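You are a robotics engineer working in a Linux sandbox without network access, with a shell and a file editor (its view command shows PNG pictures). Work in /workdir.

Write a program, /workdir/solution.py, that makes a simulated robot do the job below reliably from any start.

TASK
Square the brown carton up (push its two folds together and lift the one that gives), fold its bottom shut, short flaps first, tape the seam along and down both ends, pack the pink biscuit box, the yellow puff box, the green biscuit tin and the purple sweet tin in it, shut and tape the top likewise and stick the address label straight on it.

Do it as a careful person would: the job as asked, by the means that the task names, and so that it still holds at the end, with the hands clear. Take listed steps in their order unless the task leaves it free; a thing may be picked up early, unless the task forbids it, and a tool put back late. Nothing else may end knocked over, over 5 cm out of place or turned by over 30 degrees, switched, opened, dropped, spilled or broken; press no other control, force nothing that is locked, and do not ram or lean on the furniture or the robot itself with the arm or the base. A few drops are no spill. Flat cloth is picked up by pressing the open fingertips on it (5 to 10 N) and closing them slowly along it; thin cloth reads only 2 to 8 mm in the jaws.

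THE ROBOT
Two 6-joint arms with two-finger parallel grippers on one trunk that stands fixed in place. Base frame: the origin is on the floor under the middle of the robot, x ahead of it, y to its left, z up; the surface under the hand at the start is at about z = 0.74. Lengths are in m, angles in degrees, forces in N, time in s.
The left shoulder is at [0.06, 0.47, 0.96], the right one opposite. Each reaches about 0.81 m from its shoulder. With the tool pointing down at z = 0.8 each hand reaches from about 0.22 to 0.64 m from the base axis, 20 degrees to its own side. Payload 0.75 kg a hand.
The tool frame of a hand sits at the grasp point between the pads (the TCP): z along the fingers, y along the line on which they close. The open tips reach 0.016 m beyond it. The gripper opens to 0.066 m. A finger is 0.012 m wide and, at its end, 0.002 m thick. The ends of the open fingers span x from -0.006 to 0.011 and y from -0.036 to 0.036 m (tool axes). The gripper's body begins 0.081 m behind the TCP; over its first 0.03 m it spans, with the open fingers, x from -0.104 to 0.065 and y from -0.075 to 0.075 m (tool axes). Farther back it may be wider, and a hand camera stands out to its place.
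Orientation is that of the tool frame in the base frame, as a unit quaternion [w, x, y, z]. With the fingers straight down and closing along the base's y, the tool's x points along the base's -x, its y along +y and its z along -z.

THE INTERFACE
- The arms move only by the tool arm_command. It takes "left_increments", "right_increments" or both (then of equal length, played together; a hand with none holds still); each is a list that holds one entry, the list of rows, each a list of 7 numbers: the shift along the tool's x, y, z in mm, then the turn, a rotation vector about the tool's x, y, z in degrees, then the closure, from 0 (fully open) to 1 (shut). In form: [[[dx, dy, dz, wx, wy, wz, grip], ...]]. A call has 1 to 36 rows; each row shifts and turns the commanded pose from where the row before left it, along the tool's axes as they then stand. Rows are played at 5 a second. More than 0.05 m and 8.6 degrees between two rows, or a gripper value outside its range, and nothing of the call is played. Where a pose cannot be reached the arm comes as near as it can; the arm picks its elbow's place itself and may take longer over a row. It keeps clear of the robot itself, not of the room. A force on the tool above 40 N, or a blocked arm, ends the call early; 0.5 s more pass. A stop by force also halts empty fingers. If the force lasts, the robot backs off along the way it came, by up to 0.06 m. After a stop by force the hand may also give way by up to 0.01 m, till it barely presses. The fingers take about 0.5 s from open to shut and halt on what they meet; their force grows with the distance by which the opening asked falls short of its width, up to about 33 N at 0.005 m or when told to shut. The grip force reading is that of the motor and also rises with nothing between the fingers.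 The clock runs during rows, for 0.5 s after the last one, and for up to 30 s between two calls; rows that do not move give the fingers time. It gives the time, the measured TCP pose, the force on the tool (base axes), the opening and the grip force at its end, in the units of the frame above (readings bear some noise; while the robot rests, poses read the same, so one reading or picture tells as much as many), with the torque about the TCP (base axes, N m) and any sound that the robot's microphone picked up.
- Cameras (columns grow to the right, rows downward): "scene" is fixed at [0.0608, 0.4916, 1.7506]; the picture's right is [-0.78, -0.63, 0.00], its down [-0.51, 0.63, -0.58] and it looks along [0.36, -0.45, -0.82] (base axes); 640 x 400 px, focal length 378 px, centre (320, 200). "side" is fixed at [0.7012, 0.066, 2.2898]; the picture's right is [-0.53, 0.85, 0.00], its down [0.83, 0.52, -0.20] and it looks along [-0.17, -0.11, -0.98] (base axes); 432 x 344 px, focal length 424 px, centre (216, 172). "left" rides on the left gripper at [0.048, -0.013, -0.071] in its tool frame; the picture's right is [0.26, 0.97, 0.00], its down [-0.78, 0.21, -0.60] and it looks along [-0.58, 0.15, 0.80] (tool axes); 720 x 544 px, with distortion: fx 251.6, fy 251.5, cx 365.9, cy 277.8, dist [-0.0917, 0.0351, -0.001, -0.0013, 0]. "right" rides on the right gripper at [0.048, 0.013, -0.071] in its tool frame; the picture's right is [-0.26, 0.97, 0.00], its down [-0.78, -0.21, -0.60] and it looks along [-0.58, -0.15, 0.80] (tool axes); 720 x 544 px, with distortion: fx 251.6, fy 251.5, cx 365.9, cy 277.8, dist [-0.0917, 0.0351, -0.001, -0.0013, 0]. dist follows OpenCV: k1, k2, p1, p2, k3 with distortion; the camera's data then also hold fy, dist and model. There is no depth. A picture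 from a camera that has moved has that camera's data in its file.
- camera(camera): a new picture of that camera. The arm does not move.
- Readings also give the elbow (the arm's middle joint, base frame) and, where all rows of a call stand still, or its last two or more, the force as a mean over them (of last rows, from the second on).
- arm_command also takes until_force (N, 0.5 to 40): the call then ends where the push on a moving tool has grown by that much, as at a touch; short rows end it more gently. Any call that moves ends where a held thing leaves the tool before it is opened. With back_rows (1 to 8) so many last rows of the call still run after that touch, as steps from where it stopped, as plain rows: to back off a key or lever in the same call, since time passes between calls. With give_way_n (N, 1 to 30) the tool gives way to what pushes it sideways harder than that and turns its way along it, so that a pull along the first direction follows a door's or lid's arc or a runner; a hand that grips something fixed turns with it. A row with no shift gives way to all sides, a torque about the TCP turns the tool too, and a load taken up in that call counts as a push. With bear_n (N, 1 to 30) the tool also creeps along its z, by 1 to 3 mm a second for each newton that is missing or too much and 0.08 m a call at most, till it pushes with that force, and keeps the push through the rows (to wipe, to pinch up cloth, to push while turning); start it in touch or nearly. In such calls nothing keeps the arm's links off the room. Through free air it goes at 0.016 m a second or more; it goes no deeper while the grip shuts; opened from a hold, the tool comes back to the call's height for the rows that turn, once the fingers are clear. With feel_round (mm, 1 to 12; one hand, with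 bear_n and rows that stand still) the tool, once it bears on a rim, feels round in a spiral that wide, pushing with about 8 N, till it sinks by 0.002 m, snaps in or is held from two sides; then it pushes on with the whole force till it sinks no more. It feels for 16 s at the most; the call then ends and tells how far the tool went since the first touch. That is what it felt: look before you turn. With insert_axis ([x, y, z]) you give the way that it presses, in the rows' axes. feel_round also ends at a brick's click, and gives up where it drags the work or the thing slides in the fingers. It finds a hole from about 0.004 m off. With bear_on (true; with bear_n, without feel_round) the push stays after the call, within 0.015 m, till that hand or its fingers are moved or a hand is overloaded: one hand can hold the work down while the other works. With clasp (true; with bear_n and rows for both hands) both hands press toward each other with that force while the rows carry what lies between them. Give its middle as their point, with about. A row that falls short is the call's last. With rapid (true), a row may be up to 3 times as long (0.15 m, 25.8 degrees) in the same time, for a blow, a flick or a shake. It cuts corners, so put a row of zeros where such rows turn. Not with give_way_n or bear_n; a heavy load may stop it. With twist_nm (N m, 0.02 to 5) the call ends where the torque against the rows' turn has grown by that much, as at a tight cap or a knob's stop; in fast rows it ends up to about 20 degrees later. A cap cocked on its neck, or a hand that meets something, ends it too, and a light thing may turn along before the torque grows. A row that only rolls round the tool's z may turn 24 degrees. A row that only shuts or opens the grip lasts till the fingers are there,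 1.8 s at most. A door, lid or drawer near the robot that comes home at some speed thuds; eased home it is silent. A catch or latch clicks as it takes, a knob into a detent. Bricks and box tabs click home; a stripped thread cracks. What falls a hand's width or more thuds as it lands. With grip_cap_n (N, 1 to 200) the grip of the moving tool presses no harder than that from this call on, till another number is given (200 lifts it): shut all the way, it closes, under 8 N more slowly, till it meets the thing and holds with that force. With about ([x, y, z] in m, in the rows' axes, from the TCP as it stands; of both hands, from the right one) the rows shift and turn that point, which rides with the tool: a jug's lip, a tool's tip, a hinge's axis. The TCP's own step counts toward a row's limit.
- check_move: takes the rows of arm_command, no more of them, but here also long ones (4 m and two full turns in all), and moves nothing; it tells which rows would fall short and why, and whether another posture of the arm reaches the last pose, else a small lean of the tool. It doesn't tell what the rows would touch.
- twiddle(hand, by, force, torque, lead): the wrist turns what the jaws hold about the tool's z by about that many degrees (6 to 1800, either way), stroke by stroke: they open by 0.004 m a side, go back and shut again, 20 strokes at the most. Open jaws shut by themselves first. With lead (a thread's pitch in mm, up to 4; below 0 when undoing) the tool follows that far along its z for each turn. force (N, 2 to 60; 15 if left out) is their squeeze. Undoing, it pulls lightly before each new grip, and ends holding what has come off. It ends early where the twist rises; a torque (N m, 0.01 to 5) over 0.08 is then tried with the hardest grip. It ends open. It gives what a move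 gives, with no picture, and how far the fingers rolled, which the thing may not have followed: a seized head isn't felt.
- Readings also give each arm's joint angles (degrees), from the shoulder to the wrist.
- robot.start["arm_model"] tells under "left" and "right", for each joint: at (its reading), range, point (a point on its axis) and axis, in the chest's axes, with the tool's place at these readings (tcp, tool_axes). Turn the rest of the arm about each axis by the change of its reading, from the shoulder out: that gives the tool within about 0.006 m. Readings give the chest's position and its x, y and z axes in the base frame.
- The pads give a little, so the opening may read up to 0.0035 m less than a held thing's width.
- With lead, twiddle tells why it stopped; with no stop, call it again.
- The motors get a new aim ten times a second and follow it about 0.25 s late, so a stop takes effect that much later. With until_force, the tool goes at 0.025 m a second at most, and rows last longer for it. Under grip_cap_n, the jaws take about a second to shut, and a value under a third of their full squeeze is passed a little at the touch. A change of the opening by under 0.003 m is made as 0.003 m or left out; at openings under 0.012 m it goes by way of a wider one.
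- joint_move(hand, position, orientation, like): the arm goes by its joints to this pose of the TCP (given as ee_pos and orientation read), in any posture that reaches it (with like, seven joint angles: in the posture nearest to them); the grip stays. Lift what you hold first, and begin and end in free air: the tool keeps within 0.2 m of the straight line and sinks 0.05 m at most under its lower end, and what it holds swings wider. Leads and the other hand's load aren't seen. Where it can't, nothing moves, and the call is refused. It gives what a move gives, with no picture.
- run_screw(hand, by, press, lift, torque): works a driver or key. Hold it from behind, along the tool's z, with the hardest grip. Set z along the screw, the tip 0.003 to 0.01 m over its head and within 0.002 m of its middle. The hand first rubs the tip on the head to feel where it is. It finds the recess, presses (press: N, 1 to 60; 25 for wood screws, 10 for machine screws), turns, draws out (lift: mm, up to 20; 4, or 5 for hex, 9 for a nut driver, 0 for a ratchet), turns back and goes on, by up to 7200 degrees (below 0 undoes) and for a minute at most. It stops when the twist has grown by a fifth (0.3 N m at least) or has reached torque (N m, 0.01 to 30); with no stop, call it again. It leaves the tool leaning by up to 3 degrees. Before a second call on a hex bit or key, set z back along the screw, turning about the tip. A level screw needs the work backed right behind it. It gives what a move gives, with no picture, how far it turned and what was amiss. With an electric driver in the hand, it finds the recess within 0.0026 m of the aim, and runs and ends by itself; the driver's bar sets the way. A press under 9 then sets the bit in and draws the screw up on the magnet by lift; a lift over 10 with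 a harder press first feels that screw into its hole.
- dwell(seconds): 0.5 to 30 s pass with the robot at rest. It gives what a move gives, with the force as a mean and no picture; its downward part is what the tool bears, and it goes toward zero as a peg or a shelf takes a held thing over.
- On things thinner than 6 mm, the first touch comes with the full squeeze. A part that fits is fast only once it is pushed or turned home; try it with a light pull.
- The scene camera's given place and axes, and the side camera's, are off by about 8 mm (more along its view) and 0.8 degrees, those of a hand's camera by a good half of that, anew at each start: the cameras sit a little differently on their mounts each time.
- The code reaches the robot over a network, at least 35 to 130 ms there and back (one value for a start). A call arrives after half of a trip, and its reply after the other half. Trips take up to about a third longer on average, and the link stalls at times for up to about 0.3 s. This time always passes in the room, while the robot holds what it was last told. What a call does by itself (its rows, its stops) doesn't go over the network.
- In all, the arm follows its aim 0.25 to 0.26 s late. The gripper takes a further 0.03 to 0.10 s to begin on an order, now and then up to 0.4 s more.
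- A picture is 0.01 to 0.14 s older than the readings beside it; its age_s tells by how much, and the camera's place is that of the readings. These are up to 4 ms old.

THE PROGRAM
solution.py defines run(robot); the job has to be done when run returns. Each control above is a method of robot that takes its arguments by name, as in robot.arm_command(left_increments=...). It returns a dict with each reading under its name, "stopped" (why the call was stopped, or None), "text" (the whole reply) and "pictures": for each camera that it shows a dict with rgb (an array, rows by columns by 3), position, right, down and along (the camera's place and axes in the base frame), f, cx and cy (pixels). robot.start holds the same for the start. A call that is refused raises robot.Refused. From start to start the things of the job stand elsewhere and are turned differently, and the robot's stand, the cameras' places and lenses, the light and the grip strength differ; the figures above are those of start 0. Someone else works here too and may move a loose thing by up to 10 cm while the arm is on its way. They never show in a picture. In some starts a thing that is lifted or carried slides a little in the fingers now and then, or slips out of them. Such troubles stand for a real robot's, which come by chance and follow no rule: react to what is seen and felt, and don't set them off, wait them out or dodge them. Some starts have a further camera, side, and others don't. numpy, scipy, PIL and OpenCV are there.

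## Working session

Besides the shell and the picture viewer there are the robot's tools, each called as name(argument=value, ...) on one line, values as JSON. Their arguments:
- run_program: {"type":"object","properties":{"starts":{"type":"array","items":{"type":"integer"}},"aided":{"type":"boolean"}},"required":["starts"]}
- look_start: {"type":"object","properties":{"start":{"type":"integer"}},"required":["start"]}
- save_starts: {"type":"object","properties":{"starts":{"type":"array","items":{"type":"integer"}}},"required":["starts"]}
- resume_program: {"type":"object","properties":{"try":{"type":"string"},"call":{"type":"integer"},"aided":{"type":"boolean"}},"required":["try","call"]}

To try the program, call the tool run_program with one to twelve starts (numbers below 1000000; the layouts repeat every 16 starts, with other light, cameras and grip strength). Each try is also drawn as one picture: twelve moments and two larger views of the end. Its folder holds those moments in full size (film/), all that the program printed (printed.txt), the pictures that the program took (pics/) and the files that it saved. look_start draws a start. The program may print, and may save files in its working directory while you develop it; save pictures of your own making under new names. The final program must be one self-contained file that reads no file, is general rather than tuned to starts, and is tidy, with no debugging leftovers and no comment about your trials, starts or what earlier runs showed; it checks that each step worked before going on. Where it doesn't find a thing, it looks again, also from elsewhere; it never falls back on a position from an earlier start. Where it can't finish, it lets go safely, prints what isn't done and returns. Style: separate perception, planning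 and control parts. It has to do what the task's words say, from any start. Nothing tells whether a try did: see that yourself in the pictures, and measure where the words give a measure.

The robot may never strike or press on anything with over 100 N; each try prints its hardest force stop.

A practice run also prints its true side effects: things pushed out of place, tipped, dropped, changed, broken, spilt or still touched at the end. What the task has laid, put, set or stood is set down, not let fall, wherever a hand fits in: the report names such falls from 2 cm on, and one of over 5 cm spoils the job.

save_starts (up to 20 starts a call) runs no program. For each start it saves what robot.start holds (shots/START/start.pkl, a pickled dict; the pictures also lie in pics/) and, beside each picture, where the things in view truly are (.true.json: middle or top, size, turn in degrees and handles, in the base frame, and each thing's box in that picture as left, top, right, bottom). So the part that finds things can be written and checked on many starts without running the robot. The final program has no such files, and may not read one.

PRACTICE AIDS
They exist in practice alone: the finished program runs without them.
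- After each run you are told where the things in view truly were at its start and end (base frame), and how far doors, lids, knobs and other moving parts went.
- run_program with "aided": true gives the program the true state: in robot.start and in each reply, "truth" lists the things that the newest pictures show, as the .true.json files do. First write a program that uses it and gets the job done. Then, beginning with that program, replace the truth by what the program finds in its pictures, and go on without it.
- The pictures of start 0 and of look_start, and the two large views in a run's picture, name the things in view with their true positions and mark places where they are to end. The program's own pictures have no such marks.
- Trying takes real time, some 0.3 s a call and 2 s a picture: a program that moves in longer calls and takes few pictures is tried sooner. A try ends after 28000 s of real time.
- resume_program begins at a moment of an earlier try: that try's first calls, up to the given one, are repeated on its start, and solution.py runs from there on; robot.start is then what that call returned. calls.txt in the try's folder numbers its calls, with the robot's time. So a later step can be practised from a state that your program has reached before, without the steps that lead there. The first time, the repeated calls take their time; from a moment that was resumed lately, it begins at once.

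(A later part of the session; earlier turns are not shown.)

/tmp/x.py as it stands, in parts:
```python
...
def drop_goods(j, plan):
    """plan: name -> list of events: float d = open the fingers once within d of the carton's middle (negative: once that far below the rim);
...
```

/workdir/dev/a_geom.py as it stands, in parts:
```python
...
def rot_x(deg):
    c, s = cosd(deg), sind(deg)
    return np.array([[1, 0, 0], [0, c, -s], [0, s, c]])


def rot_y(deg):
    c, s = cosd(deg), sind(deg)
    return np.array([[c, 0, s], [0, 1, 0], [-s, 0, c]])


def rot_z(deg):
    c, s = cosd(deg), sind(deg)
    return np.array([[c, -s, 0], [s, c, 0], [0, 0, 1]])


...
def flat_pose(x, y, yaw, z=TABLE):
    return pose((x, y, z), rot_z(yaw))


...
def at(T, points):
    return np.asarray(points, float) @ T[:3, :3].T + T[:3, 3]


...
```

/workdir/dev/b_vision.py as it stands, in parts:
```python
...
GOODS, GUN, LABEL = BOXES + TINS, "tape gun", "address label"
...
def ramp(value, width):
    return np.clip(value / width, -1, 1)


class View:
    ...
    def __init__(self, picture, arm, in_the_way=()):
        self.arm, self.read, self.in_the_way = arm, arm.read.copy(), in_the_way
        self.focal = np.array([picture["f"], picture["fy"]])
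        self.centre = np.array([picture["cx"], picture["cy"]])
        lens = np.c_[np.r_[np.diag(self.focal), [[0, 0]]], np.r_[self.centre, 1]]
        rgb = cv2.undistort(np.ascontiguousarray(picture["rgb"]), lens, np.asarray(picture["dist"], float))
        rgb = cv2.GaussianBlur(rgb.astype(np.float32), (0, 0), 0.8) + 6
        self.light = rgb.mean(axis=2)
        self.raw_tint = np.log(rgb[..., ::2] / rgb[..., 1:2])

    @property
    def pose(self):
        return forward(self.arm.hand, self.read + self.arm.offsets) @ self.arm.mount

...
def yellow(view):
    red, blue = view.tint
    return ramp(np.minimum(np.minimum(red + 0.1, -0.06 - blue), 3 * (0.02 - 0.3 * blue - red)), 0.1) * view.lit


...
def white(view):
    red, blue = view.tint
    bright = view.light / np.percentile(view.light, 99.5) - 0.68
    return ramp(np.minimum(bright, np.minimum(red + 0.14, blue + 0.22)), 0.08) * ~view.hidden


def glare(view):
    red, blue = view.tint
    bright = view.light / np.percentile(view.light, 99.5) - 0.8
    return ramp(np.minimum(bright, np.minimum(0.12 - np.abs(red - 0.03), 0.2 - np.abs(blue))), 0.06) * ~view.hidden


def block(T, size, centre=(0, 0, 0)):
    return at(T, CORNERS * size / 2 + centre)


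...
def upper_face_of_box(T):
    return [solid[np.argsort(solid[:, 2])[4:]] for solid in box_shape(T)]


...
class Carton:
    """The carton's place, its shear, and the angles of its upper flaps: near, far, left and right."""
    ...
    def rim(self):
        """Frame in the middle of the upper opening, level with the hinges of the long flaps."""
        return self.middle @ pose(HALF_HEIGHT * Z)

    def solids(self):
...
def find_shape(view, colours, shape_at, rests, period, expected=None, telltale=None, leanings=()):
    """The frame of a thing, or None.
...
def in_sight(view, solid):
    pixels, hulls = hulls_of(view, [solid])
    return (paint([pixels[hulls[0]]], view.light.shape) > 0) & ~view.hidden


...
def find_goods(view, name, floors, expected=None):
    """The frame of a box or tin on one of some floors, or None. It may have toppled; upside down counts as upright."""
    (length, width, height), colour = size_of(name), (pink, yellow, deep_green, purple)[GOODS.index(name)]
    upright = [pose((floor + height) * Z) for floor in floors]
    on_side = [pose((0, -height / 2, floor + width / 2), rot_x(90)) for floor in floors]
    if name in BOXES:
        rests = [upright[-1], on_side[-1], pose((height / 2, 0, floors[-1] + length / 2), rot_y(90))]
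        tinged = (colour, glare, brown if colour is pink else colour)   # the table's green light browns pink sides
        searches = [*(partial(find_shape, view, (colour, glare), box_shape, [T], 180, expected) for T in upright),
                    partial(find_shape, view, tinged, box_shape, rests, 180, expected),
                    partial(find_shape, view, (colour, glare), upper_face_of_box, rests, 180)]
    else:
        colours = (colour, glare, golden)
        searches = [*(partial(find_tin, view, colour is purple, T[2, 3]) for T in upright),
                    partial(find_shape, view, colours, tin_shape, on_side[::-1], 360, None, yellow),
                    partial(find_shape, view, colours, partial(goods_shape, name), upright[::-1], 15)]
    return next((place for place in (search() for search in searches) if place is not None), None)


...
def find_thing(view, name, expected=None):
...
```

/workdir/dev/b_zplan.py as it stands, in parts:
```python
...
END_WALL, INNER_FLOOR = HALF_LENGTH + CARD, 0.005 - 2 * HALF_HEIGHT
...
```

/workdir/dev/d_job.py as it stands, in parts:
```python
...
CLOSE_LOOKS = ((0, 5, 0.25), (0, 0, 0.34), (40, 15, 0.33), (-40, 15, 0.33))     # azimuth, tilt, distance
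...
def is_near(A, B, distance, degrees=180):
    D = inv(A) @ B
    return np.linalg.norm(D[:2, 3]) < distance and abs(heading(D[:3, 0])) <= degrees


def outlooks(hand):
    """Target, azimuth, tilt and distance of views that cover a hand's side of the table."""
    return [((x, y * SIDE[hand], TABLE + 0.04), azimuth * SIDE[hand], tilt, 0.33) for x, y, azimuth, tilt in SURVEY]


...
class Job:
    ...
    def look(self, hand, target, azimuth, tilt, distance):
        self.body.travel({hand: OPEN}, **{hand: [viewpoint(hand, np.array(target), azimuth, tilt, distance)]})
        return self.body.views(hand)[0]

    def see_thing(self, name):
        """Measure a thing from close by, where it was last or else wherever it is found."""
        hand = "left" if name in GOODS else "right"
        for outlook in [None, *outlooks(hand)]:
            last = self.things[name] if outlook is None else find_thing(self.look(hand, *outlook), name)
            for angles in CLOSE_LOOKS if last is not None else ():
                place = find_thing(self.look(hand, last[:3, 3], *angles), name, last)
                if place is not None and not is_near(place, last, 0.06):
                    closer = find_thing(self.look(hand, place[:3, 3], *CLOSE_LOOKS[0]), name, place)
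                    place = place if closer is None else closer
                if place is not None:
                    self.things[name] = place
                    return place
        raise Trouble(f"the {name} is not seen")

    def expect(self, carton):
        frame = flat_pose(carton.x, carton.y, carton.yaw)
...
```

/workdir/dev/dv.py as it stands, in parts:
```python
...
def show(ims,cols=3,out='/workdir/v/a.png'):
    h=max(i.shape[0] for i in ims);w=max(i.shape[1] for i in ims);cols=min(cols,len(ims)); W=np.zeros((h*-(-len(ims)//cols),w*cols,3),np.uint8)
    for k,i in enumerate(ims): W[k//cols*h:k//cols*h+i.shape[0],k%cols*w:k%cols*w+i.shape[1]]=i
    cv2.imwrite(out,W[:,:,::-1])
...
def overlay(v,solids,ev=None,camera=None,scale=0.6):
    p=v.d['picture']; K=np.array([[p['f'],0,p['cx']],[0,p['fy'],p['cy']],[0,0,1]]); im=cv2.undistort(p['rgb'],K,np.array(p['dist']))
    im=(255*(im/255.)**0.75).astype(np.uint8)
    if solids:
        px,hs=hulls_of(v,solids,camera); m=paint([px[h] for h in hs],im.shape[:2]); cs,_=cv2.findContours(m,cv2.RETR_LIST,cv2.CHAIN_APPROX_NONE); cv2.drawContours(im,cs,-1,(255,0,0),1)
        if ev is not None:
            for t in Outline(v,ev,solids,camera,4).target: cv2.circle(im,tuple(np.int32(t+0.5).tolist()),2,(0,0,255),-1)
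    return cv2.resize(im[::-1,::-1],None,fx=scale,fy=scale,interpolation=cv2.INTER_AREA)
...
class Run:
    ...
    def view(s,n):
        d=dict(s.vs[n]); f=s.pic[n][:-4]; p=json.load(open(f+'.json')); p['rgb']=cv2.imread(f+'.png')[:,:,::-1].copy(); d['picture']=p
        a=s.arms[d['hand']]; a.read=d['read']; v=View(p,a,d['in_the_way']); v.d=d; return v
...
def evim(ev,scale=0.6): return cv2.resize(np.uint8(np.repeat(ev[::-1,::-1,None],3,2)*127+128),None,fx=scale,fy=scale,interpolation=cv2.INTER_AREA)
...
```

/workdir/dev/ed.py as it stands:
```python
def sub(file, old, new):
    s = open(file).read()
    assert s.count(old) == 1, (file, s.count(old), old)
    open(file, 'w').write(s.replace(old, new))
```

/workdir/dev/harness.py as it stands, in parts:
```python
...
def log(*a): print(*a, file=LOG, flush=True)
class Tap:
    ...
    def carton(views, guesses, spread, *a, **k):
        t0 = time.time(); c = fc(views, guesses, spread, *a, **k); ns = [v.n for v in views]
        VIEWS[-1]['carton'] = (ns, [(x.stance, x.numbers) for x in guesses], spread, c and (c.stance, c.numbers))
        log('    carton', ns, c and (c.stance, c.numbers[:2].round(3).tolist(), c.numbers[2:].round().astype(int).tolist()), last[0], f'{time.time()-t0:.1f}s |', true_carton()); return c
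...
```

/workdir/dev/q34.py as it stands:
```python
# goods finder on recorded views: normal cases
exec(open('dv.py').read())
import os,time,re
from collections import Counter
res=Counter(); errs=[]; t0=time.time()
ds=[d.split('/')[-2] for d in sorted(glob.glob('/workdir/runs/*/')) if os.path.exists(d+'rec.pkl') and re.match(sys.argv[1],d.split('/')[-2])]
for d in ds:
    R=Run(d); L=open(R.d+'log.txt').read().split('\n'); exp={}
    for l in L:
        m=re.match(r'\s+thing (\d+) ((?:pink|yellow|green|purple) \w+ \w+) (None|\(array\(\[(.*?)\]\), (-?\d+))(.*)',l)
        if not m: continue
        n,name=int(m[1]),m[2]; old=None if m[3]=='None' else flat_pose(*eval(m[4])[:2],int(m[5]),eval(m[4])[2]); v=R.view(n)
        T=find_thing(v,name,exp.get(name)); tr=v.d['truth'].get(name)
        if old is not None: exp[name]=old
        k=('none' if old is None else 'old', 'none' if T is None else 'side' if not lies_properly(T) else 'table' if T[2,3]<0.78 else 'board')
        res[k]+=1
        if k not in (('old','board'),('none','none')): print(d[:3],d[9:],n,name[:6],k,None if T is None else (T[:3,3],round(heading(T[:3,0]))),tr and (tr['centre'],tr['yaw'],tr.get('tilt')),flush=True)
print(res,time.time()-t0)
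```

View /workdir/v/a.png

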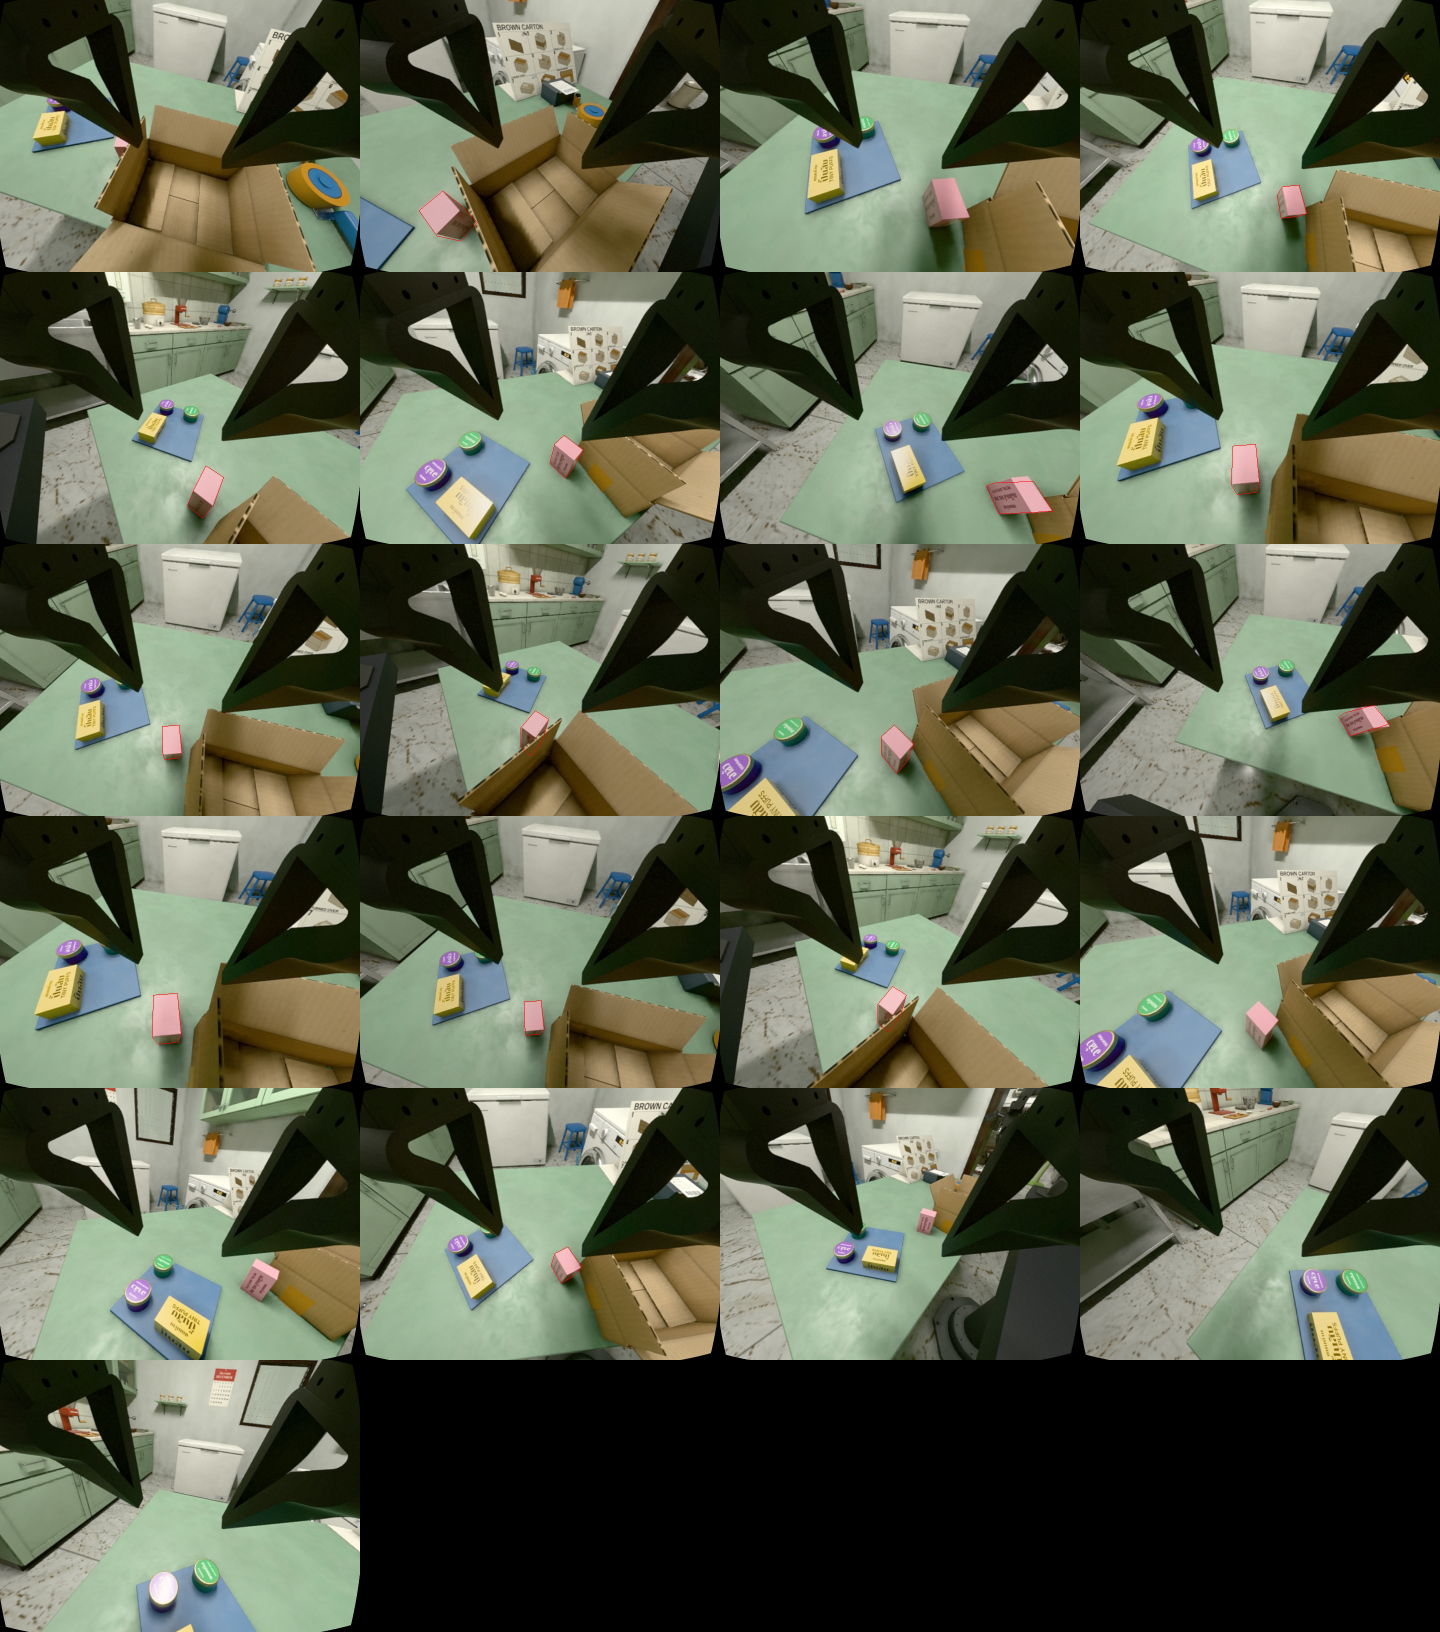

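```bash
cd /workdir/dev; ./mk /tmp/x.py
```

```text
(no output)
```

resume_program(try="135_start406", call=332, aided=true)

```text
start 406: the program ran to its end; ended at 1182 s after 458 calls; force stops 0; side effects: post puffs was dropped, not set down; picture: runs/142_start406/film.png
truly, at the start (base frame, m): brown carton middle [0.471, 0.01, 0.742], turned -116.0 degrees; pink biscuit box middle [0.491, 0.281, 0.766], turned 33.0 degrees; brown carton inside top [0.433, 0.028, 0.818], turned -116.0 degrees; yellow puff box middle [0.439, 0.361, 0.766], turned 33.0 degrees; green biscuit tin middle [0.582, 0.34, 0.766], turned 33.0 degrees; purple sweet tin middle [0.529, 0.42, 0.766], turned 33.0 degrees; address label middle [0.673, -0.36, 0.815], turned -92.0 degrees; brown carton back bottom flap middle [0.327, -0.086, 0.751], turned to 0.0 degrees (shut 90.0, open 0.0); order board middle [0.503, 0.346, 0.744], turned 33.0 degrees; brown carton back wall middle [0.404, -0.125, 0.751], turned to 178.0 degrees (shut 90.0, open 0.0); brown carton front bottom flap middle [0.393, 0.048, 0.742], turned to 0.0 degrees (shut 90.0, open 0.0); brown carton left bottom flap middle [0.412, 0.078, 0.748], turned to 0.0 degrees (shut 90.0, open 0.0); brown carton back top flap middle [0.482, -0.163, 0.751], turned to 0.0 degrees (shut 90.0, open 0.0); brown carton left wall middle [0.486, 0.041, 0.748], turned to 2.0 degrees (shut 90.0, open 0.0); brown carton front top flap middle [0.548, -0.028, 0.742], turned to 0.0 degrees (shut 90.0, open 0.0); brown carton left top flap middle [0.56, 0.005, 0.748], turned to 0.0 degrees (shut 90.0, open 0.0)
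truly, at the end (base frame, m): brown carton middle [0.463, -0.05, 0.79], turned -90.0 degrees; pink biscuit box middle [0.422, -0.054, 0.765], turned -90.0 degrees; brown carton inside top [0.386, -0.05, 0.748], turned -90.0 degrees; yellow puff box middle [0.349, -0.005, 0.773], turned 91.0 degrees; green biscuit tin middle [0.584, 0.344, 0.766], turned 34.0 degrees; purple sweet tin middle [0.53, 0.424, 0.766], turned 34.0 degrees; address label middle [0.673, -0.36, 0.815], turned -92.0 degrees; brown carton right top flap middle [0.387, -0.165, 0.872], turned to -0.0 degrees (shut 90.0, open 0.0); blue tape gun middle [0.467, -0.375, 0.769], turned 11.0 degrees; brown carton right wall middle [0.387, -0.165, 0.79], turned to 87.5 degrees (shut 90.0, open 0.0); order board middle [0.505, 0.35, 0.744], turned 34.0 degrees; brown carton left top flap middle [0.385, 0.057, 0.872], turned to 1.1 degrees (shut 90.0, open 0.0); brown carton back top flap middle [0.287, -0.058, 0.869], turned to -35.2 degrees (shut 90.0, open 0.0); brown carton front top flap middle [0.483, -0.05, 0.87], turned to -32.4 degrees (shut 90.0, open 0.0); brown carton right bottom flap middle [0.385, -0.127, 0.746], turned to 89.9 degrees (shut 90.0, open 0.0); brown carton left wall middle [0.385, 0.058, 0.79], turned to 87.5 degrees (shut 90.0, open 0.0)
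truly, parts that move: brown carton back bottom flap turns from 90 (shut) to 0 (open) degrees: 0 at the start, 0 to 90.4 on the way, 90.2 at the end; brown carton back wall turns from 90 (shut) to 0 (open) degrees: 178 at the start, 92.5 to 178 on the way, 92.5 at the end; brown carton front bottom flap turns from 90 (shut) to 0 (open) degrees: 0 at the start, 0 to 90.4 on the way, 90.2 at the end; brown carton left bottom flap turns from 90 (shut) to 0 (open) degrees: 0 at the start, 0 to 92.3 on the way, 89.9 at the end; brown carton back top flap turns from 90 (shut) to 0 (open) degrees: 0 at the start, -35.5 to 0 on the way, -35.2 at the end; brown carton left wall turns from 90 (shut) to 0 (open) degrees: 2 at the start, 2 to 87.5 on the way, 87.5 at the end; brown carton front top flap turns from 90 (shut) to 0 (open) degrees: 0 at the start, -32.6 to 0 on the way, -32.4 at the end; brown carton left top flap turns from 90 (shut) to 0 (open) degrees: 0 at the start, 0 to 1.1 on the way, 1.1 at the end
```

```bash
cd /workdir/dev; sed -i 's/s\/0\\.\/\\.\/g/s\/\\b0\\.\/\\.\/g/' gl; ./gl 142 | grep -v "^ carton\|see_in_carton\|? dropped\|heard: thud"
```

```text
142_start406/
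 thing 340 pink [.491 .28  .784] 33 [0 1] true [.491 .281 .766] yaw 33.0 tilt 0
 goods 344 pink [.488 .281 .784] 33 [0 1] true [.491 .281 .766] yaw 33.0 tilt 0
DROP [.075 .194 .115]
LANDED 359 pink true [.451 .168 .758] yaw 48.0 tilt 0 in rim [ .083 .191 -.081]
 goods 367 pink None true [.451 .168 .758] yaw 48.0 tilt 0
 goods 370 pink [.444 .162 .784] 48 [0 1] true [.451 .168 .758] yaw 48.0 tilt 0
 thing 373 pink [.449 .167 .776] 48 [0 1] true [.451 .168 .758] yaw 48.0 tilt 0
 thing 376 pink [.452 .165 .776] 49 [0 1] true [.451 .168 .758] yaw 48.0 tilt 0
 > draw_aside pink call 376 t=605
 thing 383 pink [.445 .181 .776] 44 [0 1] true [.445 .182 .758] yaw 45.0 tilt 0
 goods 387 pink [.442 .181 .776] 44 [0 1] true [.445 .182 .758] yaw 45.0 tilt 0
DROP [.055 .156 .131]
LANDED 402 pink true [.548 .172 .758] yaw -126.0 tilt 0 in rim [ .18 .193 -.081]
 goods 410 pink None true [.548 .172 .758] yaw -126.0 tilt 0
 goods 413 pink [.539 .165 .784] 53 [0 1] true [.548 .172 .758] yaw -126.0 tilt 0
 thing 416 pink [.548 .172 .776] 55 [0 1] true [.548 .172 .758] yaw -126.0 tilt 0
 thing 419 pink [.55  .17  .776] 55 [0 1] true [.548 .172 .758] yaw -126.0 tilt 0
 goods 423 pink [.545 .172 .776] 53 [0 1] true [.548 .172 .758] yaw -126.0 tilt 0
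DROP [-.003 -. .135]
LANDED 438 pink true [.38 -.024 .765] yaw -89.0 tilt 0 in rim [ .007 .002 -.074]
 goods 446 pink [ .378 -.024 .784] -89 [0 1] true [.38 -.024 .765] yaw -89.0 tilt 0
 goods 450 pink [ .377 -.026 .784] -89 [0 1] true [.38 -.024 .765] yaw -89.0 tilt 0
END 458 pink true [.412 -.024 .765] yaw -88.0 tilt 0 in rim [ .039 -. -.074]
 thing 467 yellow [.44  .363 .784] 35 [0 1] true [.441 .364 .766] yaw 34.0 tilt 0
 goods 471 yellow [.438 .364 .784] 34 [0 1] true [.441 .364 .766] yaw 34.0 tilt 0
DROP [.036 .21 .121]
LANDED 486 yellow true [.411 .18 .758] yaw 63.0 tilt 0 in rim [ .038 .206 -.081]
 goods 494 yellow None true [.411 .18 .758] yaw 63.0 tilt 0
 thing 500 yellow [.41  .179 .776] 63 [0 1] true [.411 .18 .758] yaw 63.0 tilt 0
 thing 503 yellow [.412 .18  .776] 62 [0 1] true [.411 .18 .758] yaw 63.0 tilt 0
 > draw_aside yellow call 503 t=796
 thing 510 yellow [.335 .21  .776] 62 [0 1] true [.335 .211 .758] yaw 63.0 tilt 0
 thing 513 yellow [.336 .211 .776] 62 [0 1] true [.335 .211 .758] yaw 63.0 tilt 0
 goods 517 yellow [.333 .21  .776] 63 [0 1] true [.335 .211 .758] yaw 63.0 tilt 0
DROP [-.027 .168 .135]
LANDED 532 yellow true [.351 .141 .758] yaw 74.0 tilt 0 in rim [-.022 .168 -.081]
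 goods 540 yellow None true [.351 .141 .758] yaw 74.0 tilt 0
 thing 546 yellow None true [.351 .141 .758] yaw 74.0 tilt 0
 thing 552 yellow [.352 .141 .776] 74 [0 1] true [.351 .141 .758] yaw 74.0 tilt 0
 thing 555 yellow [.351 .14  .776] 73 [0 1] true [.351 .141 .758] yaw 74.0 tilt 0
 > draw_aside yellow call 555 t=871
 thing 562 yellow [.351 .195 .776] 74 [0 1] true [.351 .196 .758] yaw 74.0 tilt 0
 goods 566 yellow [.349 .195 .776] 74 [0 1] true [.351 .196 .758] yaw 74.0 tilt 0
DROP [-.007 .052 .134]
LANDED 581 yellow true [.336 .023 .773] yaw 93.0 tilt 90 in rim [-.04 .051 -.066]
 goods 589 yellow None true [.336 .023 .773] yaw 93.0 tilt 90
 thing 595 yellow None true [.336 .023 .773] yaw 93.0 tilt 90
 thing 607 yellow [.425 .054 .785] -86 [0 0] true [.336 .023 .773] yaw 93.0 tilt 90
 thing 610 yellow None true [.336 .023 .773] yaw 93.0 tilt 90
 TROUBLE 637 the yellow is not seen ['see_goods' 2067 'see_thing' 1598]
 ? the yellow is not seen
LANDED 647 yellow true [.336 .023 .773] yaw 93.0 tilt 90 in rim [-.035 .051 -.066]
 goods 655 yellow None true [.336 .023 .773] yaw 93.0 tilt 90
 thing 661 yellow None true [.336 .023 .773] yaw 93.0 tilt 90
 thing 673 yellow [.426 .053 .785] -87 [0 0] true [.336 .023 .773] yaw 93.0 tilt 90
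 thing 676 yellow None true [.336 .023 .773] yaw 93.0 tilt 90
 TROUBLE 703 the yellow is not seen ['see_goods' 2067 'see_thing' 1598]
 ? the yellow is not seen
LANDED 713 yellow true [.336 .023 .773] yaw 93.0 tilt 90 in rim [-.035 .051 -.066]
 goods 721 yellow None true [.336 .023 .773] yaw 93.0 tilt 90
 thing 727 yellow None true [.336 .023 .773] yaw 93.0 tilt 90
 thing 739 yellow [.424 .089 .785] 89 [0 0] true [.336 .023 .773] yaw 93.0 tilt 90
 thing 742 yellow [.383 .055 .766] 5 [1 0] true [.336 .023 .773] yaw 93.0 tilt 90
 > draw_aside yellow call 742 t=1111
 thing 750 yellow None true [.349 -.005 .773] yaw 91.0 tilt 90
 TROUBLE 780 the yellow is not seen ['see_goods' 2067 'see_thing' 1598]
 ? the yellow is not seen
LANDED 790 yellow true [.349 -.005 .773] yaw 91.0 tilt 90 in rim [-.023 .022 -.066]
FAILED yellow
end 790 1182.0 mid [ .386 -.054 .79 ] yaw .0 tilt 90 bbf~90 btf=-35 fbf~90 ftf=-32 lbf~90 lw=88 rbf=90 
```

```bash
cd /workdir/dev; cat > q38.py <<'E'
exec(open('dv.py').read())
ims=[]; R=Run('142')
for n in (589,592,742):
    v=R.view(n)
    ims+=[overlay(v,[],scale=0.6),evim(yellow(v),0.6)]
show(ims,2)
E
python3 q38.py
```

```text
(no output)
```

View /workdir/v/a.png

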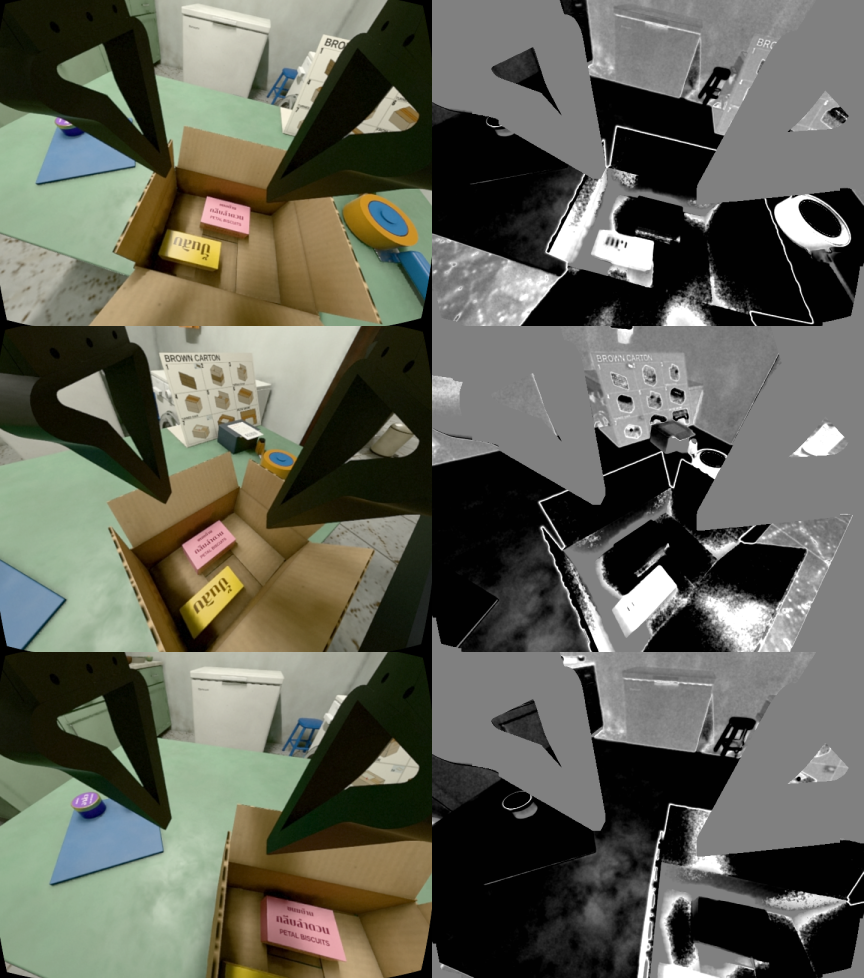

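```bash
cd /workdir/dev; cat > q38.py <<'E'
exec(open('dv.py').read())
import os,re
def stats(v,solid):
    m=cv2.erode(np.uint8(in_sight(v,solid)),np.ones((5,5)))>0; m&=v.lit>0.5
    if m.sum()<30: return None
    r,b=v.tint; return np.percentile(r[m],(3,50,90)).round(2),np.percentile(b[m],(3,50,90)).round(2),int(np.median(v.light[m]))
R=Run('142')
for n in (589,592):
    v=R.view(n); T=pose((0.336,0.023,0.773),rot_z(93)@rot_x(90))@pose(0.018*Z); print(n,stats(v,upper_face_of_box(T)[0]),stats(v,block(pose((0.373,-0.1,0.75)),(0.14,0.06,0))))
for d in [d.split('/')[-2] for d in sorted(glob.glob('/workdir/runs/12[37]_*/'))]:
    R=Run(d); L=open(R.d+'log.txt').read()
    m=re.search(r'== \d+ fold the short flaps of the top.*?carton \[(\d+), (\d+)\] \(\'upright\', \[(.*?)\], \[(-?\d+)',L,re.S)
    if not m: continue
    v=R.view(int(m[1])); x,y=eval(m[3]); c=Carton('upright',x,y,int(m[4]),0)
    opening=in_sight(v,block(c.rim@pose(0.04*Z),(0.15,0.22,0)))&(v.lit>0.5); r,b=v.tint
    m2=re.search(r'thing (\d+) yellow puff box \(array\(\[(.*?)\]\), (-?\d+)',L[L.index('pack yellow'):]); w=R.view(int(m2[1])); p=eval(m2[2])
    print(d,'inside red',np.percentile(r[opening],(1,5,50)).round(2),'blue',np.percentile(b[opening],(1,5,50)).round(2),'| top',stats(w,upper_face_of_box(flat_pose(p[0],p[1],int(m2[3]),p[2]))[0]))
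E
python3 q38.py | sed 's/array//g'
```

```text
589 (([0.09, 0.14, 0.2 ]), ([-1.94, -0.73, -0.37]), 168) (([0.19, 0.22, 0.26]), ([-0.88, -0.5 , -0.39]), 90)
592 (([0.13, 0.15, 0.23]), ([-2.17, -0.94, -0.64]), 152) (([0.18, 0.2 , 0.24]), ([-0.62, -0.41, -0.33]), 102)
123_start208 inside red [-0.79 -0.19  0.19] blue [-1.65 -1.43 -0.39] | top (([0.01, 0.07, 0.14]), ([-1.63, -0.28, -0.08]), 212)
123_start209 inside red [-0.82 -0.21  0.19] blue [-1.76 -1.57 -0.42] | top (([0.  , 0.06, 0.12]), ([-0.91, -0.29, -0.12]), 224)
123_start210 inside red [-0.83 -0.22  0.2 ] blue [-1.77 -1.6  -0.43] | top (([-0.  ,  0.02,  0.13]), ([-1.12, -0.27, -0.  ]), 234)
123_start211 inside red [-0.84 -0.2   0.21] blue [-1.79 -1.62 -0.46] | top (([-0.  ,  0.1 ,  0.14]), ([-1.64, -0.42, -0.05]), 197)
123_start212 inside red [-0.84 -0.18  0.2 ] blue [-1.71 -1.52 -0.42] | top (([-0.  ,  0.03,  0.12]), ([-0.82, -0.18, -0.  ]), 244)
123_start213 inside red [-0.81 -0.22  0.21] blue [-1.92 -1.67 -0.58] | top (([0.01, 0.08, 0.14]), ([-1.51, -0.3 , -0.05]), 200)
123_start214 inside red [-0.86 -0.24  0.21] blue [-1.8  -1.59 -0.47] | top (([0.02, 0.09, 0.14]), ([-1.57, -0.34, -0.06]), 191)
123_start215 inside red [-0.84 -0.2   0.21] blue [-1.77 -1.52 -0.45] | top (([0.02, 0.08, 0.14]), ([-1.29, -0.32, -0.08]), 197)
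123_start216 inside red [-0.85 -0.24  0.21] blue [-1.73 -1.44 -0.43] | top (([0.02, 0.08, 0.14]), ([-1.64, -0.33, -0.07]), 205)
123_start220 inside red [-0.85 -0.23  0.21] blue [-1.72 -1.48 -0.44] | top (([0.02, 0.09, 0.15]), ([-1.65, -0.34, -0.11]), 204)
127_start217 inside red [-0.8  -0.22  0.2 ] blue [-1.75 -1.45 -0.41] | top (([-0.01,  0.08,  0.14]), ([-1.71, -0.29, -0.02]), 223)
127_start218 inside red [-0.89 -0.22  0.2 ] blue [-1.75 -1.59 -0.45] | top (([0.01, 0.08, 0.14]), ([-1.71, -0.28, -0.08]), 216)
127_start219 inside red [-0.87 -0.22  0.22] blue [-1.9  -1.47 -0.5 ] | top (([0.02, 0.1 , 0.15]), ([-1.5 , -0.34, -0.06]), 173)
127_start221 inside red [-0.84 -0.23  0.21] blue [-1.6  -1.42 -0.41] | top (([0.03, 0.08, 0.15]), ([-1.88, -0.33, -0.1 ]), 187)
127_start222 inside red [-0.78 -0.18  0.18] blue [-1.58 -1.42 -0.38] | top (([0.02, 0.07, 0.13]), ([-1.22, -0.31, -0.05]), 212)
127_start223 inside red [-0.86 -0.2   0.22] blue [-1.69 -1.54 -0.44] | top (([0.01, 0.1 , 0.15]), ([-1.75, -0.4 , -0.18]), 215)
127_start226 inside red [-0.82 -0.24  0.2 ] blue [-1.75 -1.56 -0.44] | top (([-0.01,  0.06,  0.13]), ([-1.21, -0.28, -0.03]), 221)
127_start230 inside red [-0.84 -0.24  0.2 ] blue [-1.78 -1.55 -0.41] | top (([-0.03,  0.07,  0.14]), ([-1.52, -0.29, -0.  ]), 223)
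127_start236 inside red [-0.76 -0.2   0.18] blue [-1.64 -1.46 -0.41] | top (([-0.02, -0.  ,  0.12]), ([-1.47, -0.2 , -0.05]), 240)
```

```bash
cd /workdir/dev; cat > q38.py <<'E'
exec(open('dv.py').read())
ims=[]
for d,n,k in (('142',589,1),('142',592,1),('142',655,1),('142',658,1),('142',446,0),('142',449,0),('139',459,0),('139',462,0),('138',620,1),('142',494,1),('142',497,1)):
    R=Run(d)
    if n not in R.vs: continue
    v=R.view(n); f=0.8385+INNER_FLOOR; rests=[pose((f+0.036)*Z),pose((0,-0.018,f+0.026),rot_x(90)),pose((0.018,0,f+0.045),rot_y(90))]; out=[]
    for th in (0.35,0.45,0.52):
        def bright(view): return np.minimum((pink,yellow)[k](view), ramp(view.light / np.percentile(view.light, 99.5) - th, 0.08) * ~view.hidden)
        T=find_shape(v,(bright,glare),upper_face_of_box,rests,180); out.append(None if T is None else (at(T,(0,0,-0.018)).round(3).tolist(),T[2].round()[:3].tolist()))
        if th==0.45 and k==1: ims.append(evim(bright(v),0.4))
    print(d,n,v.d['truth'][GOODS[k]]['centre'],out)
show(ims,4)
E
python3 q38.py | sed 's/array//g'
```

```text
142 589 [0.336, 0.023, 0.773] [([0.335, 0.022, 0.774], [0.0, 1.0, 0.0]), ([0.335, 0.022, 0.774], [0.0, 1.0, 0.0]), None]
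142 592 [0.336, 0.023, 0.773] [([0.335, 0.01, 0.774], [0.0, 1.0, 0.0]), ([0.336, 0.009, 0.774], [0.0, 1.0, 0.0]), None]
142 655 [0.336, 0.023, 0.773] [([0.335, 0.022, 0.774], [0.0, 1.0, 0.0]), ([0.336, 0.012, 0.774], [0.0, 1.0, 0.0]), ([0.336, 0.012, 0.774], [0.0, 1.0, 0.0])]
142 658 [0.336, 0.023, 0.773] [([0.335, 0.01, 0.774], [0.0, 1.0, 0.0]), ([0.335, 0.009, 0.774], [0.0, 1.0, 0.0]), ([0.335, 0.007, 0.774], [0.0, 1.0, 0.0])]
142 446 [0.38, -0.024, 0.765] [([0.378, -0.024, 0.766], [0.0, 0.0, 1.0]), ([0.378, -0.024, 0.766], [0.0, 0.0, 1.0]), ([0.378, -0.024, 0.766], [0.0, 0.0, 1.0])]
139 459 [0.392, -0.031, 0.765] [([0.39, -0.031, 0.766], [0.0, 0.0, 1.0]), ([0.39, -0.031, 0.766], [0.0, 0.0, 1.0]), ([0.39, -0.031, 0.766], [0.0, 0.0, 1.0])]
139 462 [0.392, -0.031, 0.765] [([0.389, -0.032, 0.766], [0.0, 0.0, 1.0]), ([0.389, -0.033, 0.766], [0.0, 0.0, 1.0]), ([0.39, -0.033, 0.766], [0.0, 0.0, 1.0])]
138 620 [0.339, -0.025, 0.765] [([0.339, -0.025, 0.766], [0.0, 0.0, 1.0]), ([0.339, -0.025, 0.766], [0.0, 0.0, 1.0]), ([0.339, -0.025, 0.766], [0.0, 0.0, 1.0])]
142 494 [0.411, 0.18, 0.758] [None, ([0.406, 0.175, 0.766], [0.0, 0.0, 1.0]), ([0.406, 0.174, 0.766], [0.0, 0.0, 1.0])]
142 497 [0.411, 0.18, 0.758] [([0.406, 0.174, 0.766], [0.0, 0.0, 1.0]), ([0.406, 0.175, 0.766], [0.0, 0.0, 1.0]), ([0.406, 0.175, 0.766], [0.0, 0.0, 1.0])]
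```

View /workdir/v/a.png

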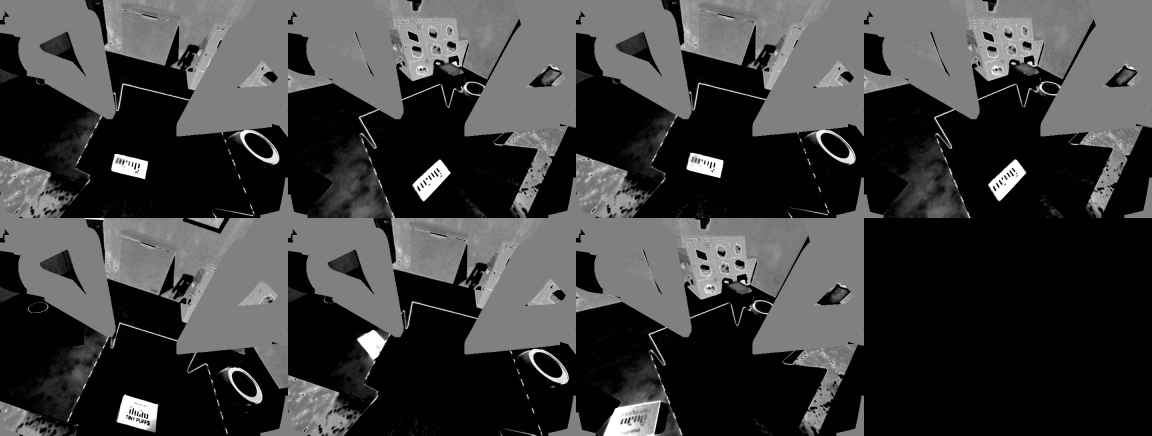

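```bash
cd /workdir/dev; cat > /tmp/p.py <<'E'
from ed import sub
sub('b_vision.py','''        self.raw_tint = np.log(rgb[..., ::2] / rgb[..., 1:2])
''','''        self.brightness = self.light / np.percentile(self.light, 99.5)
        self.raw_tint = np.log(rgb[..., ::2] / rgb[..., 1:2])
''')
sub('b_vision.py','''    bright = view.light / np.percentile(view.light, 99.5) - 0.68
    return ramp(np.minimum(bright, np.minimum(red + 0.14, blue + 0.22)), 0.08) * ~view.hidden
''','''    return ramp(np.minimum(view.brightness - 0.68, np.minimum(red + 0.14, blue + 0.22)), 0.08) * ~view.hidden
''')
sub('b_vision.py','''    bright = view.light / np.percentile(view.light, 99.5) - 0.8
    return ramp(np.minimum(bright, np.minimum(0.12 - np.abs(red - 0.03), 0.2 - np.abs(blue))), 0.06) * ~view.hidden
''','''    pale = np.minimum(0.12 - np.abs(red - 0.03), 0.2 - np.abs(blue))
    return ramp(np.minimum(view.brightness - 0.8, pale), 0.06) * ~view.hidden


def well_lit(colour, view):
    return np.minimum(colour(view), ramp(view.brightness - 0.4, 0.08) * ~view.hidden)
''')
sub('b_vision.py','''partial(find_shape, view, (colour, glare), upper_face_of_box, rests, 180)]''','''partial(find_shape, view, (partial(well_lit, colour), glare), upper_face_of_box, rests, 180)]''')
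sub('d_job.py','''        hand = "left" if name in GOODS else "right"
        for outlook in [None, *outlooks(hand)]:
            last = self.things[name] if outlook is None else find_thing(self.look(hand, *outlook), name)
            for angles in CLOSE_LOOKS if last is not None else ():
                place = find_thing(self.look(hand, last[:3, 3], *angles), name, last)
                if place is not None and not is_near(place, last, 0.06):
                    closer = find_thing(self.look(hand, place[:3, 3], *CLOSE_LOOKS[0]), name, place)
''','''        hand = "left" if name in GOODS else "right"

        def look_for(expected, *outlook):
            view = self.look(hand, *outlook)
            view.in_the_way += self.carton.solids() if name in GOODS else []
            return find_thing(view, name, expected)

        for outlook in [None, *outlooks(hand)]:
            last = self.things[name] if outlook is None else look_for(None, *outlook)
            for angles in CLOSE_LOOKS if last is not None else ():
                place = look_for(last, last[:3, 3], *angles)
                if place is not None and not is_near(place, last, 0.06):
                    closer = look_for(place, place[:3, 3], *CLOSE_LOOKS[0])
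''')
E
PYTHONPATH=. python3 /tmp/p.py; python3 q34.py '12[37]_' | tail -8
(echo "RESUME='/workdir/runs/135_start406/state_332.pkl'"; cat x15.py; cat <<'E'
def EXPERIMENT(j):
    j.grips = Counter()
    drop_goods(j, zip(GOODS, ((), (-0.03,), ((0.48, 0.2, -10), 0.17, 0.02), ((0.5, 0.22, 10), 0.24, 0.07))))
E
) > /tmp/x.py; ./mk /tmp/x.py
```

```text
123 216 112 pink b ('none', 'board') (array([0.291, 0.352, 0.784]), 1) None
127 219 106 green  ('none', 'board') (array([0.46 , 0.388, 0.785]), 0) None
127 236 392 purple ('none', 'board') (array([0.461, 0.38 , 0.785]), 0) None
127 236 395 purple ('none', 'board') (array([0.46 , 0.381, 0.785]), 0) None
Counter({('old', 'board'): 242, ('none', 'none'): 20, ('none', 'board'): 4}) 24.77835702896118
```

resume_program(try="135_start406", call=332, aided=true)

```text
start 406: the program ran to its end; ended at 1040 s after 346 calls; force stops 0; side effects: post ping was dropped, not set down; picture: runs/143_start406/film.png
truly, at the start (base frame, m): brown carton middle [0.471, 0.01, 0.742], turned -116.0 degrees; pink biscuit box middle [0.491, 0.281, 0.766], turned 33.0 degrees; brown carton inside top [0.433, 0.028, 0.818], turned -116.0 degrees; yellow puff box middle [0.439, 0.361, 0.766], turned 33.0 degrees; green biscuit tin middle [0.582, 0.34, 0.766], turned 33.0 degrees; purple sweet tin middle [0.529, 0.42, 0.766], turned 33.0 degrees; address label middle [0.673, -0.36, 0.815], turned -92.0 degrees; brown carton back bottom flap middle [0.327, -0.086, 0.751], turned to 0.0 degrees (shut 90.0, open 0.0); order board middle [0.503, 0.346, 0.744], turned 33.0 degrees; brown carton back wall middle [0.404, -0.125, 0.751], turned to 178.0 degrees (shut 90.0, open 0.0); brown carton front bottom flap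 middle [0.393, 0.048, 0.742], turned to 0.0 degrees (shut 90.0, open 0.0); brown carton left bottom flap middle [0.412, 0.078, 0.748], turned to 0.0 degrees (shut 90.0, open 0.0); brown carton back top flap middle [0.482, -0.163, 0.751], turned to 0.0 degrees (shut 90.0, open 0.0); brown carton left wall middle [0.486, 0.041, 0.748], turned to 2.0 degrees (shut 90.0, open 0.0); brown carton front top flap middle [0.548, -0.028, 0.742], turned to 0.0 degrees (shut 90.0, open 0.0); brown carton left top flap middle [0.56, 0.005, 0.748], turned to 0.0 degrees (shut 90.0, open 0.0)
truly, at the end (base frame, m): brown carton middle [0.457, -0.022, 0.79], turned -89.0 degrees; pink biscuit box middle [0.421, -0.026, 0.765], turned 91.0 degrees; brown carton inside top [0.381, -0.023, 0.748], turned -89.0 degrees; yellow puff box middle [0.351, -0.023, 0.765], turned 90.0 degrees; green biscuit tin middle [0.382, -0.035, 0.802], turned 25.0 degrees; purple sweet tin middle [0.53, 0.421, 0.766], turned 33.0 degrees; address label middle [0.673, -0.36, 0.815], turned -92.0 degrees; brown carton right top flap middle [0.383, -0.138, 0.872], turned to -0.0 degrees (shut 90.0, open 0.0); blue tape gun middle [0.467, -0.375, 0.769], turned 11.0 degrees; order board middle [0.503, 0.346, 0.744], turned 33.0 degrees; brown carton left top flap middle [0.379, 0.085, 0.872], turned to 0.0 degrees (shut 90.0, open 0.0); brown carton right wall middle [0.382, -0.138, 0.79], turned to 87.4 degrees (shut 90.0, open 0.0); brown carton left wall middle [0.379, 0.085, 0.79], turned to 87.4 degrees (shut 90.0, open 0.0); brown carton right bottom flap middle [0.38, -0.1, 0.746], turned to 90.0 degrees (shut 90.0, open 0.0); brown carton front top flap middle [0.478, -0.022, 0.87], turned to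 -32.4 degrees (shut 90.0, open 0.0); brown carton back top flap middle [0.282, -0.031, 0.869], turned to -35.3 degrees (shut 90.0, open 0.0)
truly, parts that move: brown carton back bottom flap turns from 90 (shut) to 0 (open) degrees: 0 at the start, 0 to 90.4 on the way, 90.3 at the end; brown carton back wall turns from 90 (shut) to 0 (open) degrees: 178 at the start, 92.6 to 178 on the way, 92.6 at the end; brown carton front bottom flap turns from 90 (shut) to 0 (open) degrees: 0 at the start, 0 to 90.4 on the way, 90.3 at the end; brown carton left bottom flap turns from 90 (shut) to 0 (open) degrees: 0 at the start, 0 to 92.3 on the way, 90 at the end; brown carton back top flap turns from 90 (shut) to 0 (open) degrees: 0 at the start, -35.5 to 0 on the way, -35.3 at the end; brown carton left wall turns from 90 (shut) to 0 (open) degrees: 2 at the start, 2 to 87.4 on the way, 87.4 at the end; brown carton front top flap turns from 90 (shut) to 0 (open) degrees: 0 at the start, -32.6 to 0 on the way, -32.4 at the end; brown carton left top flap turns from 90 (shut) to 0 (open) degrees: 0 at the start, 0 to 0 on the way, 0 at the end
```

```bash
cd /workdir/dev; ./gl 143 | grep -v "^ carton\|see_in_carton\|? dropped\|heard: thud"
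```

```text
143_start406/
 thing 340 pink [.491 .28  .784] 33 [0 1] true [.491 .281 .766] yaw 33.0 tilt 0
 goods 344 pink [.488 .281 .784] 33 [0 1] true [.491 .281 .766] yaw 33.0 tilt 0
END 352 pink true [.41 -.021 .766] yaw 92.0 tilt 0 in rim [ .037 .003 -.073]
 thing 361 yellow [.439 .361 .784] 34 [0 1] true [.439 .361 .766] yaw 33.0 tilt 0
 goods 365 yellow [.436 .361 .784] 33 [0 1] true [.439 .361 .766] yaw 33.0 tilt 0
DROP [-.015 .003 .051]
LANDED 380 yellow true [.355 -.019 .765] yaw 89.0 tilt 0 in rim [-.021 .006 -.074]
 goods 388 yellow [ .355 -.021 .784] -90 [0 1] true [.355 -.019 .765] yaw 89.0 tilt 0
 goods 392 yellow [ .354 -.021 .784] 88 [0 1] true [.355 -.019 .765] yaw 89.0 tilt 0
 TROUBLE 394 the yellow is not in the fingers ['pack' 2051 'require' 1512]
 ? the yellow is not in the fingers
LANDED 404 yellow true [.351 -.023 .765] yaw 90.0 tilt 0 in rim [-.025 .002 -.074]
 goods 412 yellow [ .353 -.025 .784] -89 [0 1] true [.351 -.023 .765] yaw 90.0 tilt 0
END 413 yellow true [.351 -.023 .765] yaw 90.0 tilt 0 in rim [-.028 .006 -.074]
 thing 416 green [.581 .34  .785] 0 [0 1] true [.582 .34 .766] yaw 33.0 tilt 0
TOPPLED 427 green true [.507 .309 .766] yaw 31.0 tilt 0 in rim [ .134 .335 -.073]
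 goods 435 green None true [.507 .309 .766] yaw 31.0 tilt 0
 thing 441 green [.506 .309 .785] 0 [0 1] true [.507 .309 .766] yaw 31.0 tilt 0
 thing 444 green [.506 .309 .785] 0 [0 1] true [.507 .309 .766] yaw 31.0 tilt 0
 goods 448 green [.505 .309 .785] 0 [0 1] true [.507 .309 .766] yaw 31.0 tilt 0
DROP [.058 .157 .138]
LANDED 463 green true [.443 .119 .758] yaw 32.0 tilt 0 in rim [ .066 .146 -.081]
 goods 471 green None true [.443 .119 .758] yaw 32.0 tilt 0
 goods 474 green [.436 .115 .785] 0 [0 1] true [.443 .119 .758] yaw 32.0 tilt 0
 thing 477 green None true [.443 .119 .758] yaw 32.0 tilt 0
 thing 480 green [.443 .122 .777] 0 [0 1] true [.443 .119 .758] yaw 32.0 tilt 0
 thing 483 green [.442 .119 .777] 0 [0 1] true [.443 .119 .758] yaw 32.0 tilt 0
 > draw_aside green call 483 t=780
 thing 490 green [.442 .175 .777] 0 [0 1] true [.443 .175 .758] yaw 32.0 tilt 0
 > draw_aside green call 490 t=799
 thing 497 green [.438 .214 .777] 0 [0 1] true [.439 .214 .758] yaw 25.0 tilt 0
 goods 501 green [.437 .214 .777] 0 [0 1] true [.439 .214 .758] yaw 25.0 tilt 0
DROP [-.003 -. .135]
LANDED 516 green true [.382 -.035 .802] yaw 25.0 tilt 0 in rim [ .003 -.007 -.036]
 goods 524 green None true [.382 -.035 .802] yaw 25.0 tilt 0
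 thing 530 green None true [.382 -.035 .802] yaw 25.0 tilt 0
 TROUBLE 560 the green is not seen ['see_goods' 2077 'see_thing' 1608]
 ? the green is not seen
LANDED 570 green true [.382 -.035 .802] yaw 25.0 tilt 0 in rim [ .003 -.007 -.036]
 goods 578 green None true [.382 -.035 .802] yaw 25.0 tilt 0
 thing 584 green None true [.382 -.035 .802] yaw 25.0 tilt 0
 TROUBLE 614 the green is not seen ['see_goods' 2077 'see_thing' 1608]
 ? the green is not seen
LANDED 624 green true [.382 -.035 .802] yaw 25.0 tilt 0 in rim [ .003 -.007 -.036]
 goods 632 green None true [.382 -.035 .802] yaw 25.0 tilt 0
 thing 638 green None true [.382 -.035 .802] yaw 25.0 tilt 0
 TROUBLE 668 the green is not seen ['see_goods' 2077 'see_thing' 1608]
 ? the green is not seen
LANDED 678 green true [.382 -.035 .802] yaw 25.0 tilt 0 in rim [ .003 -.007 -.036]
FAILED green
end 678 1040.0 mid [ .38 -.026 .79 ] yaw 1.0 tilt 90 bbf~90 btf=-35 fbf~90 ftf=-32 lbf~90 lw=87 rbf=90 
```

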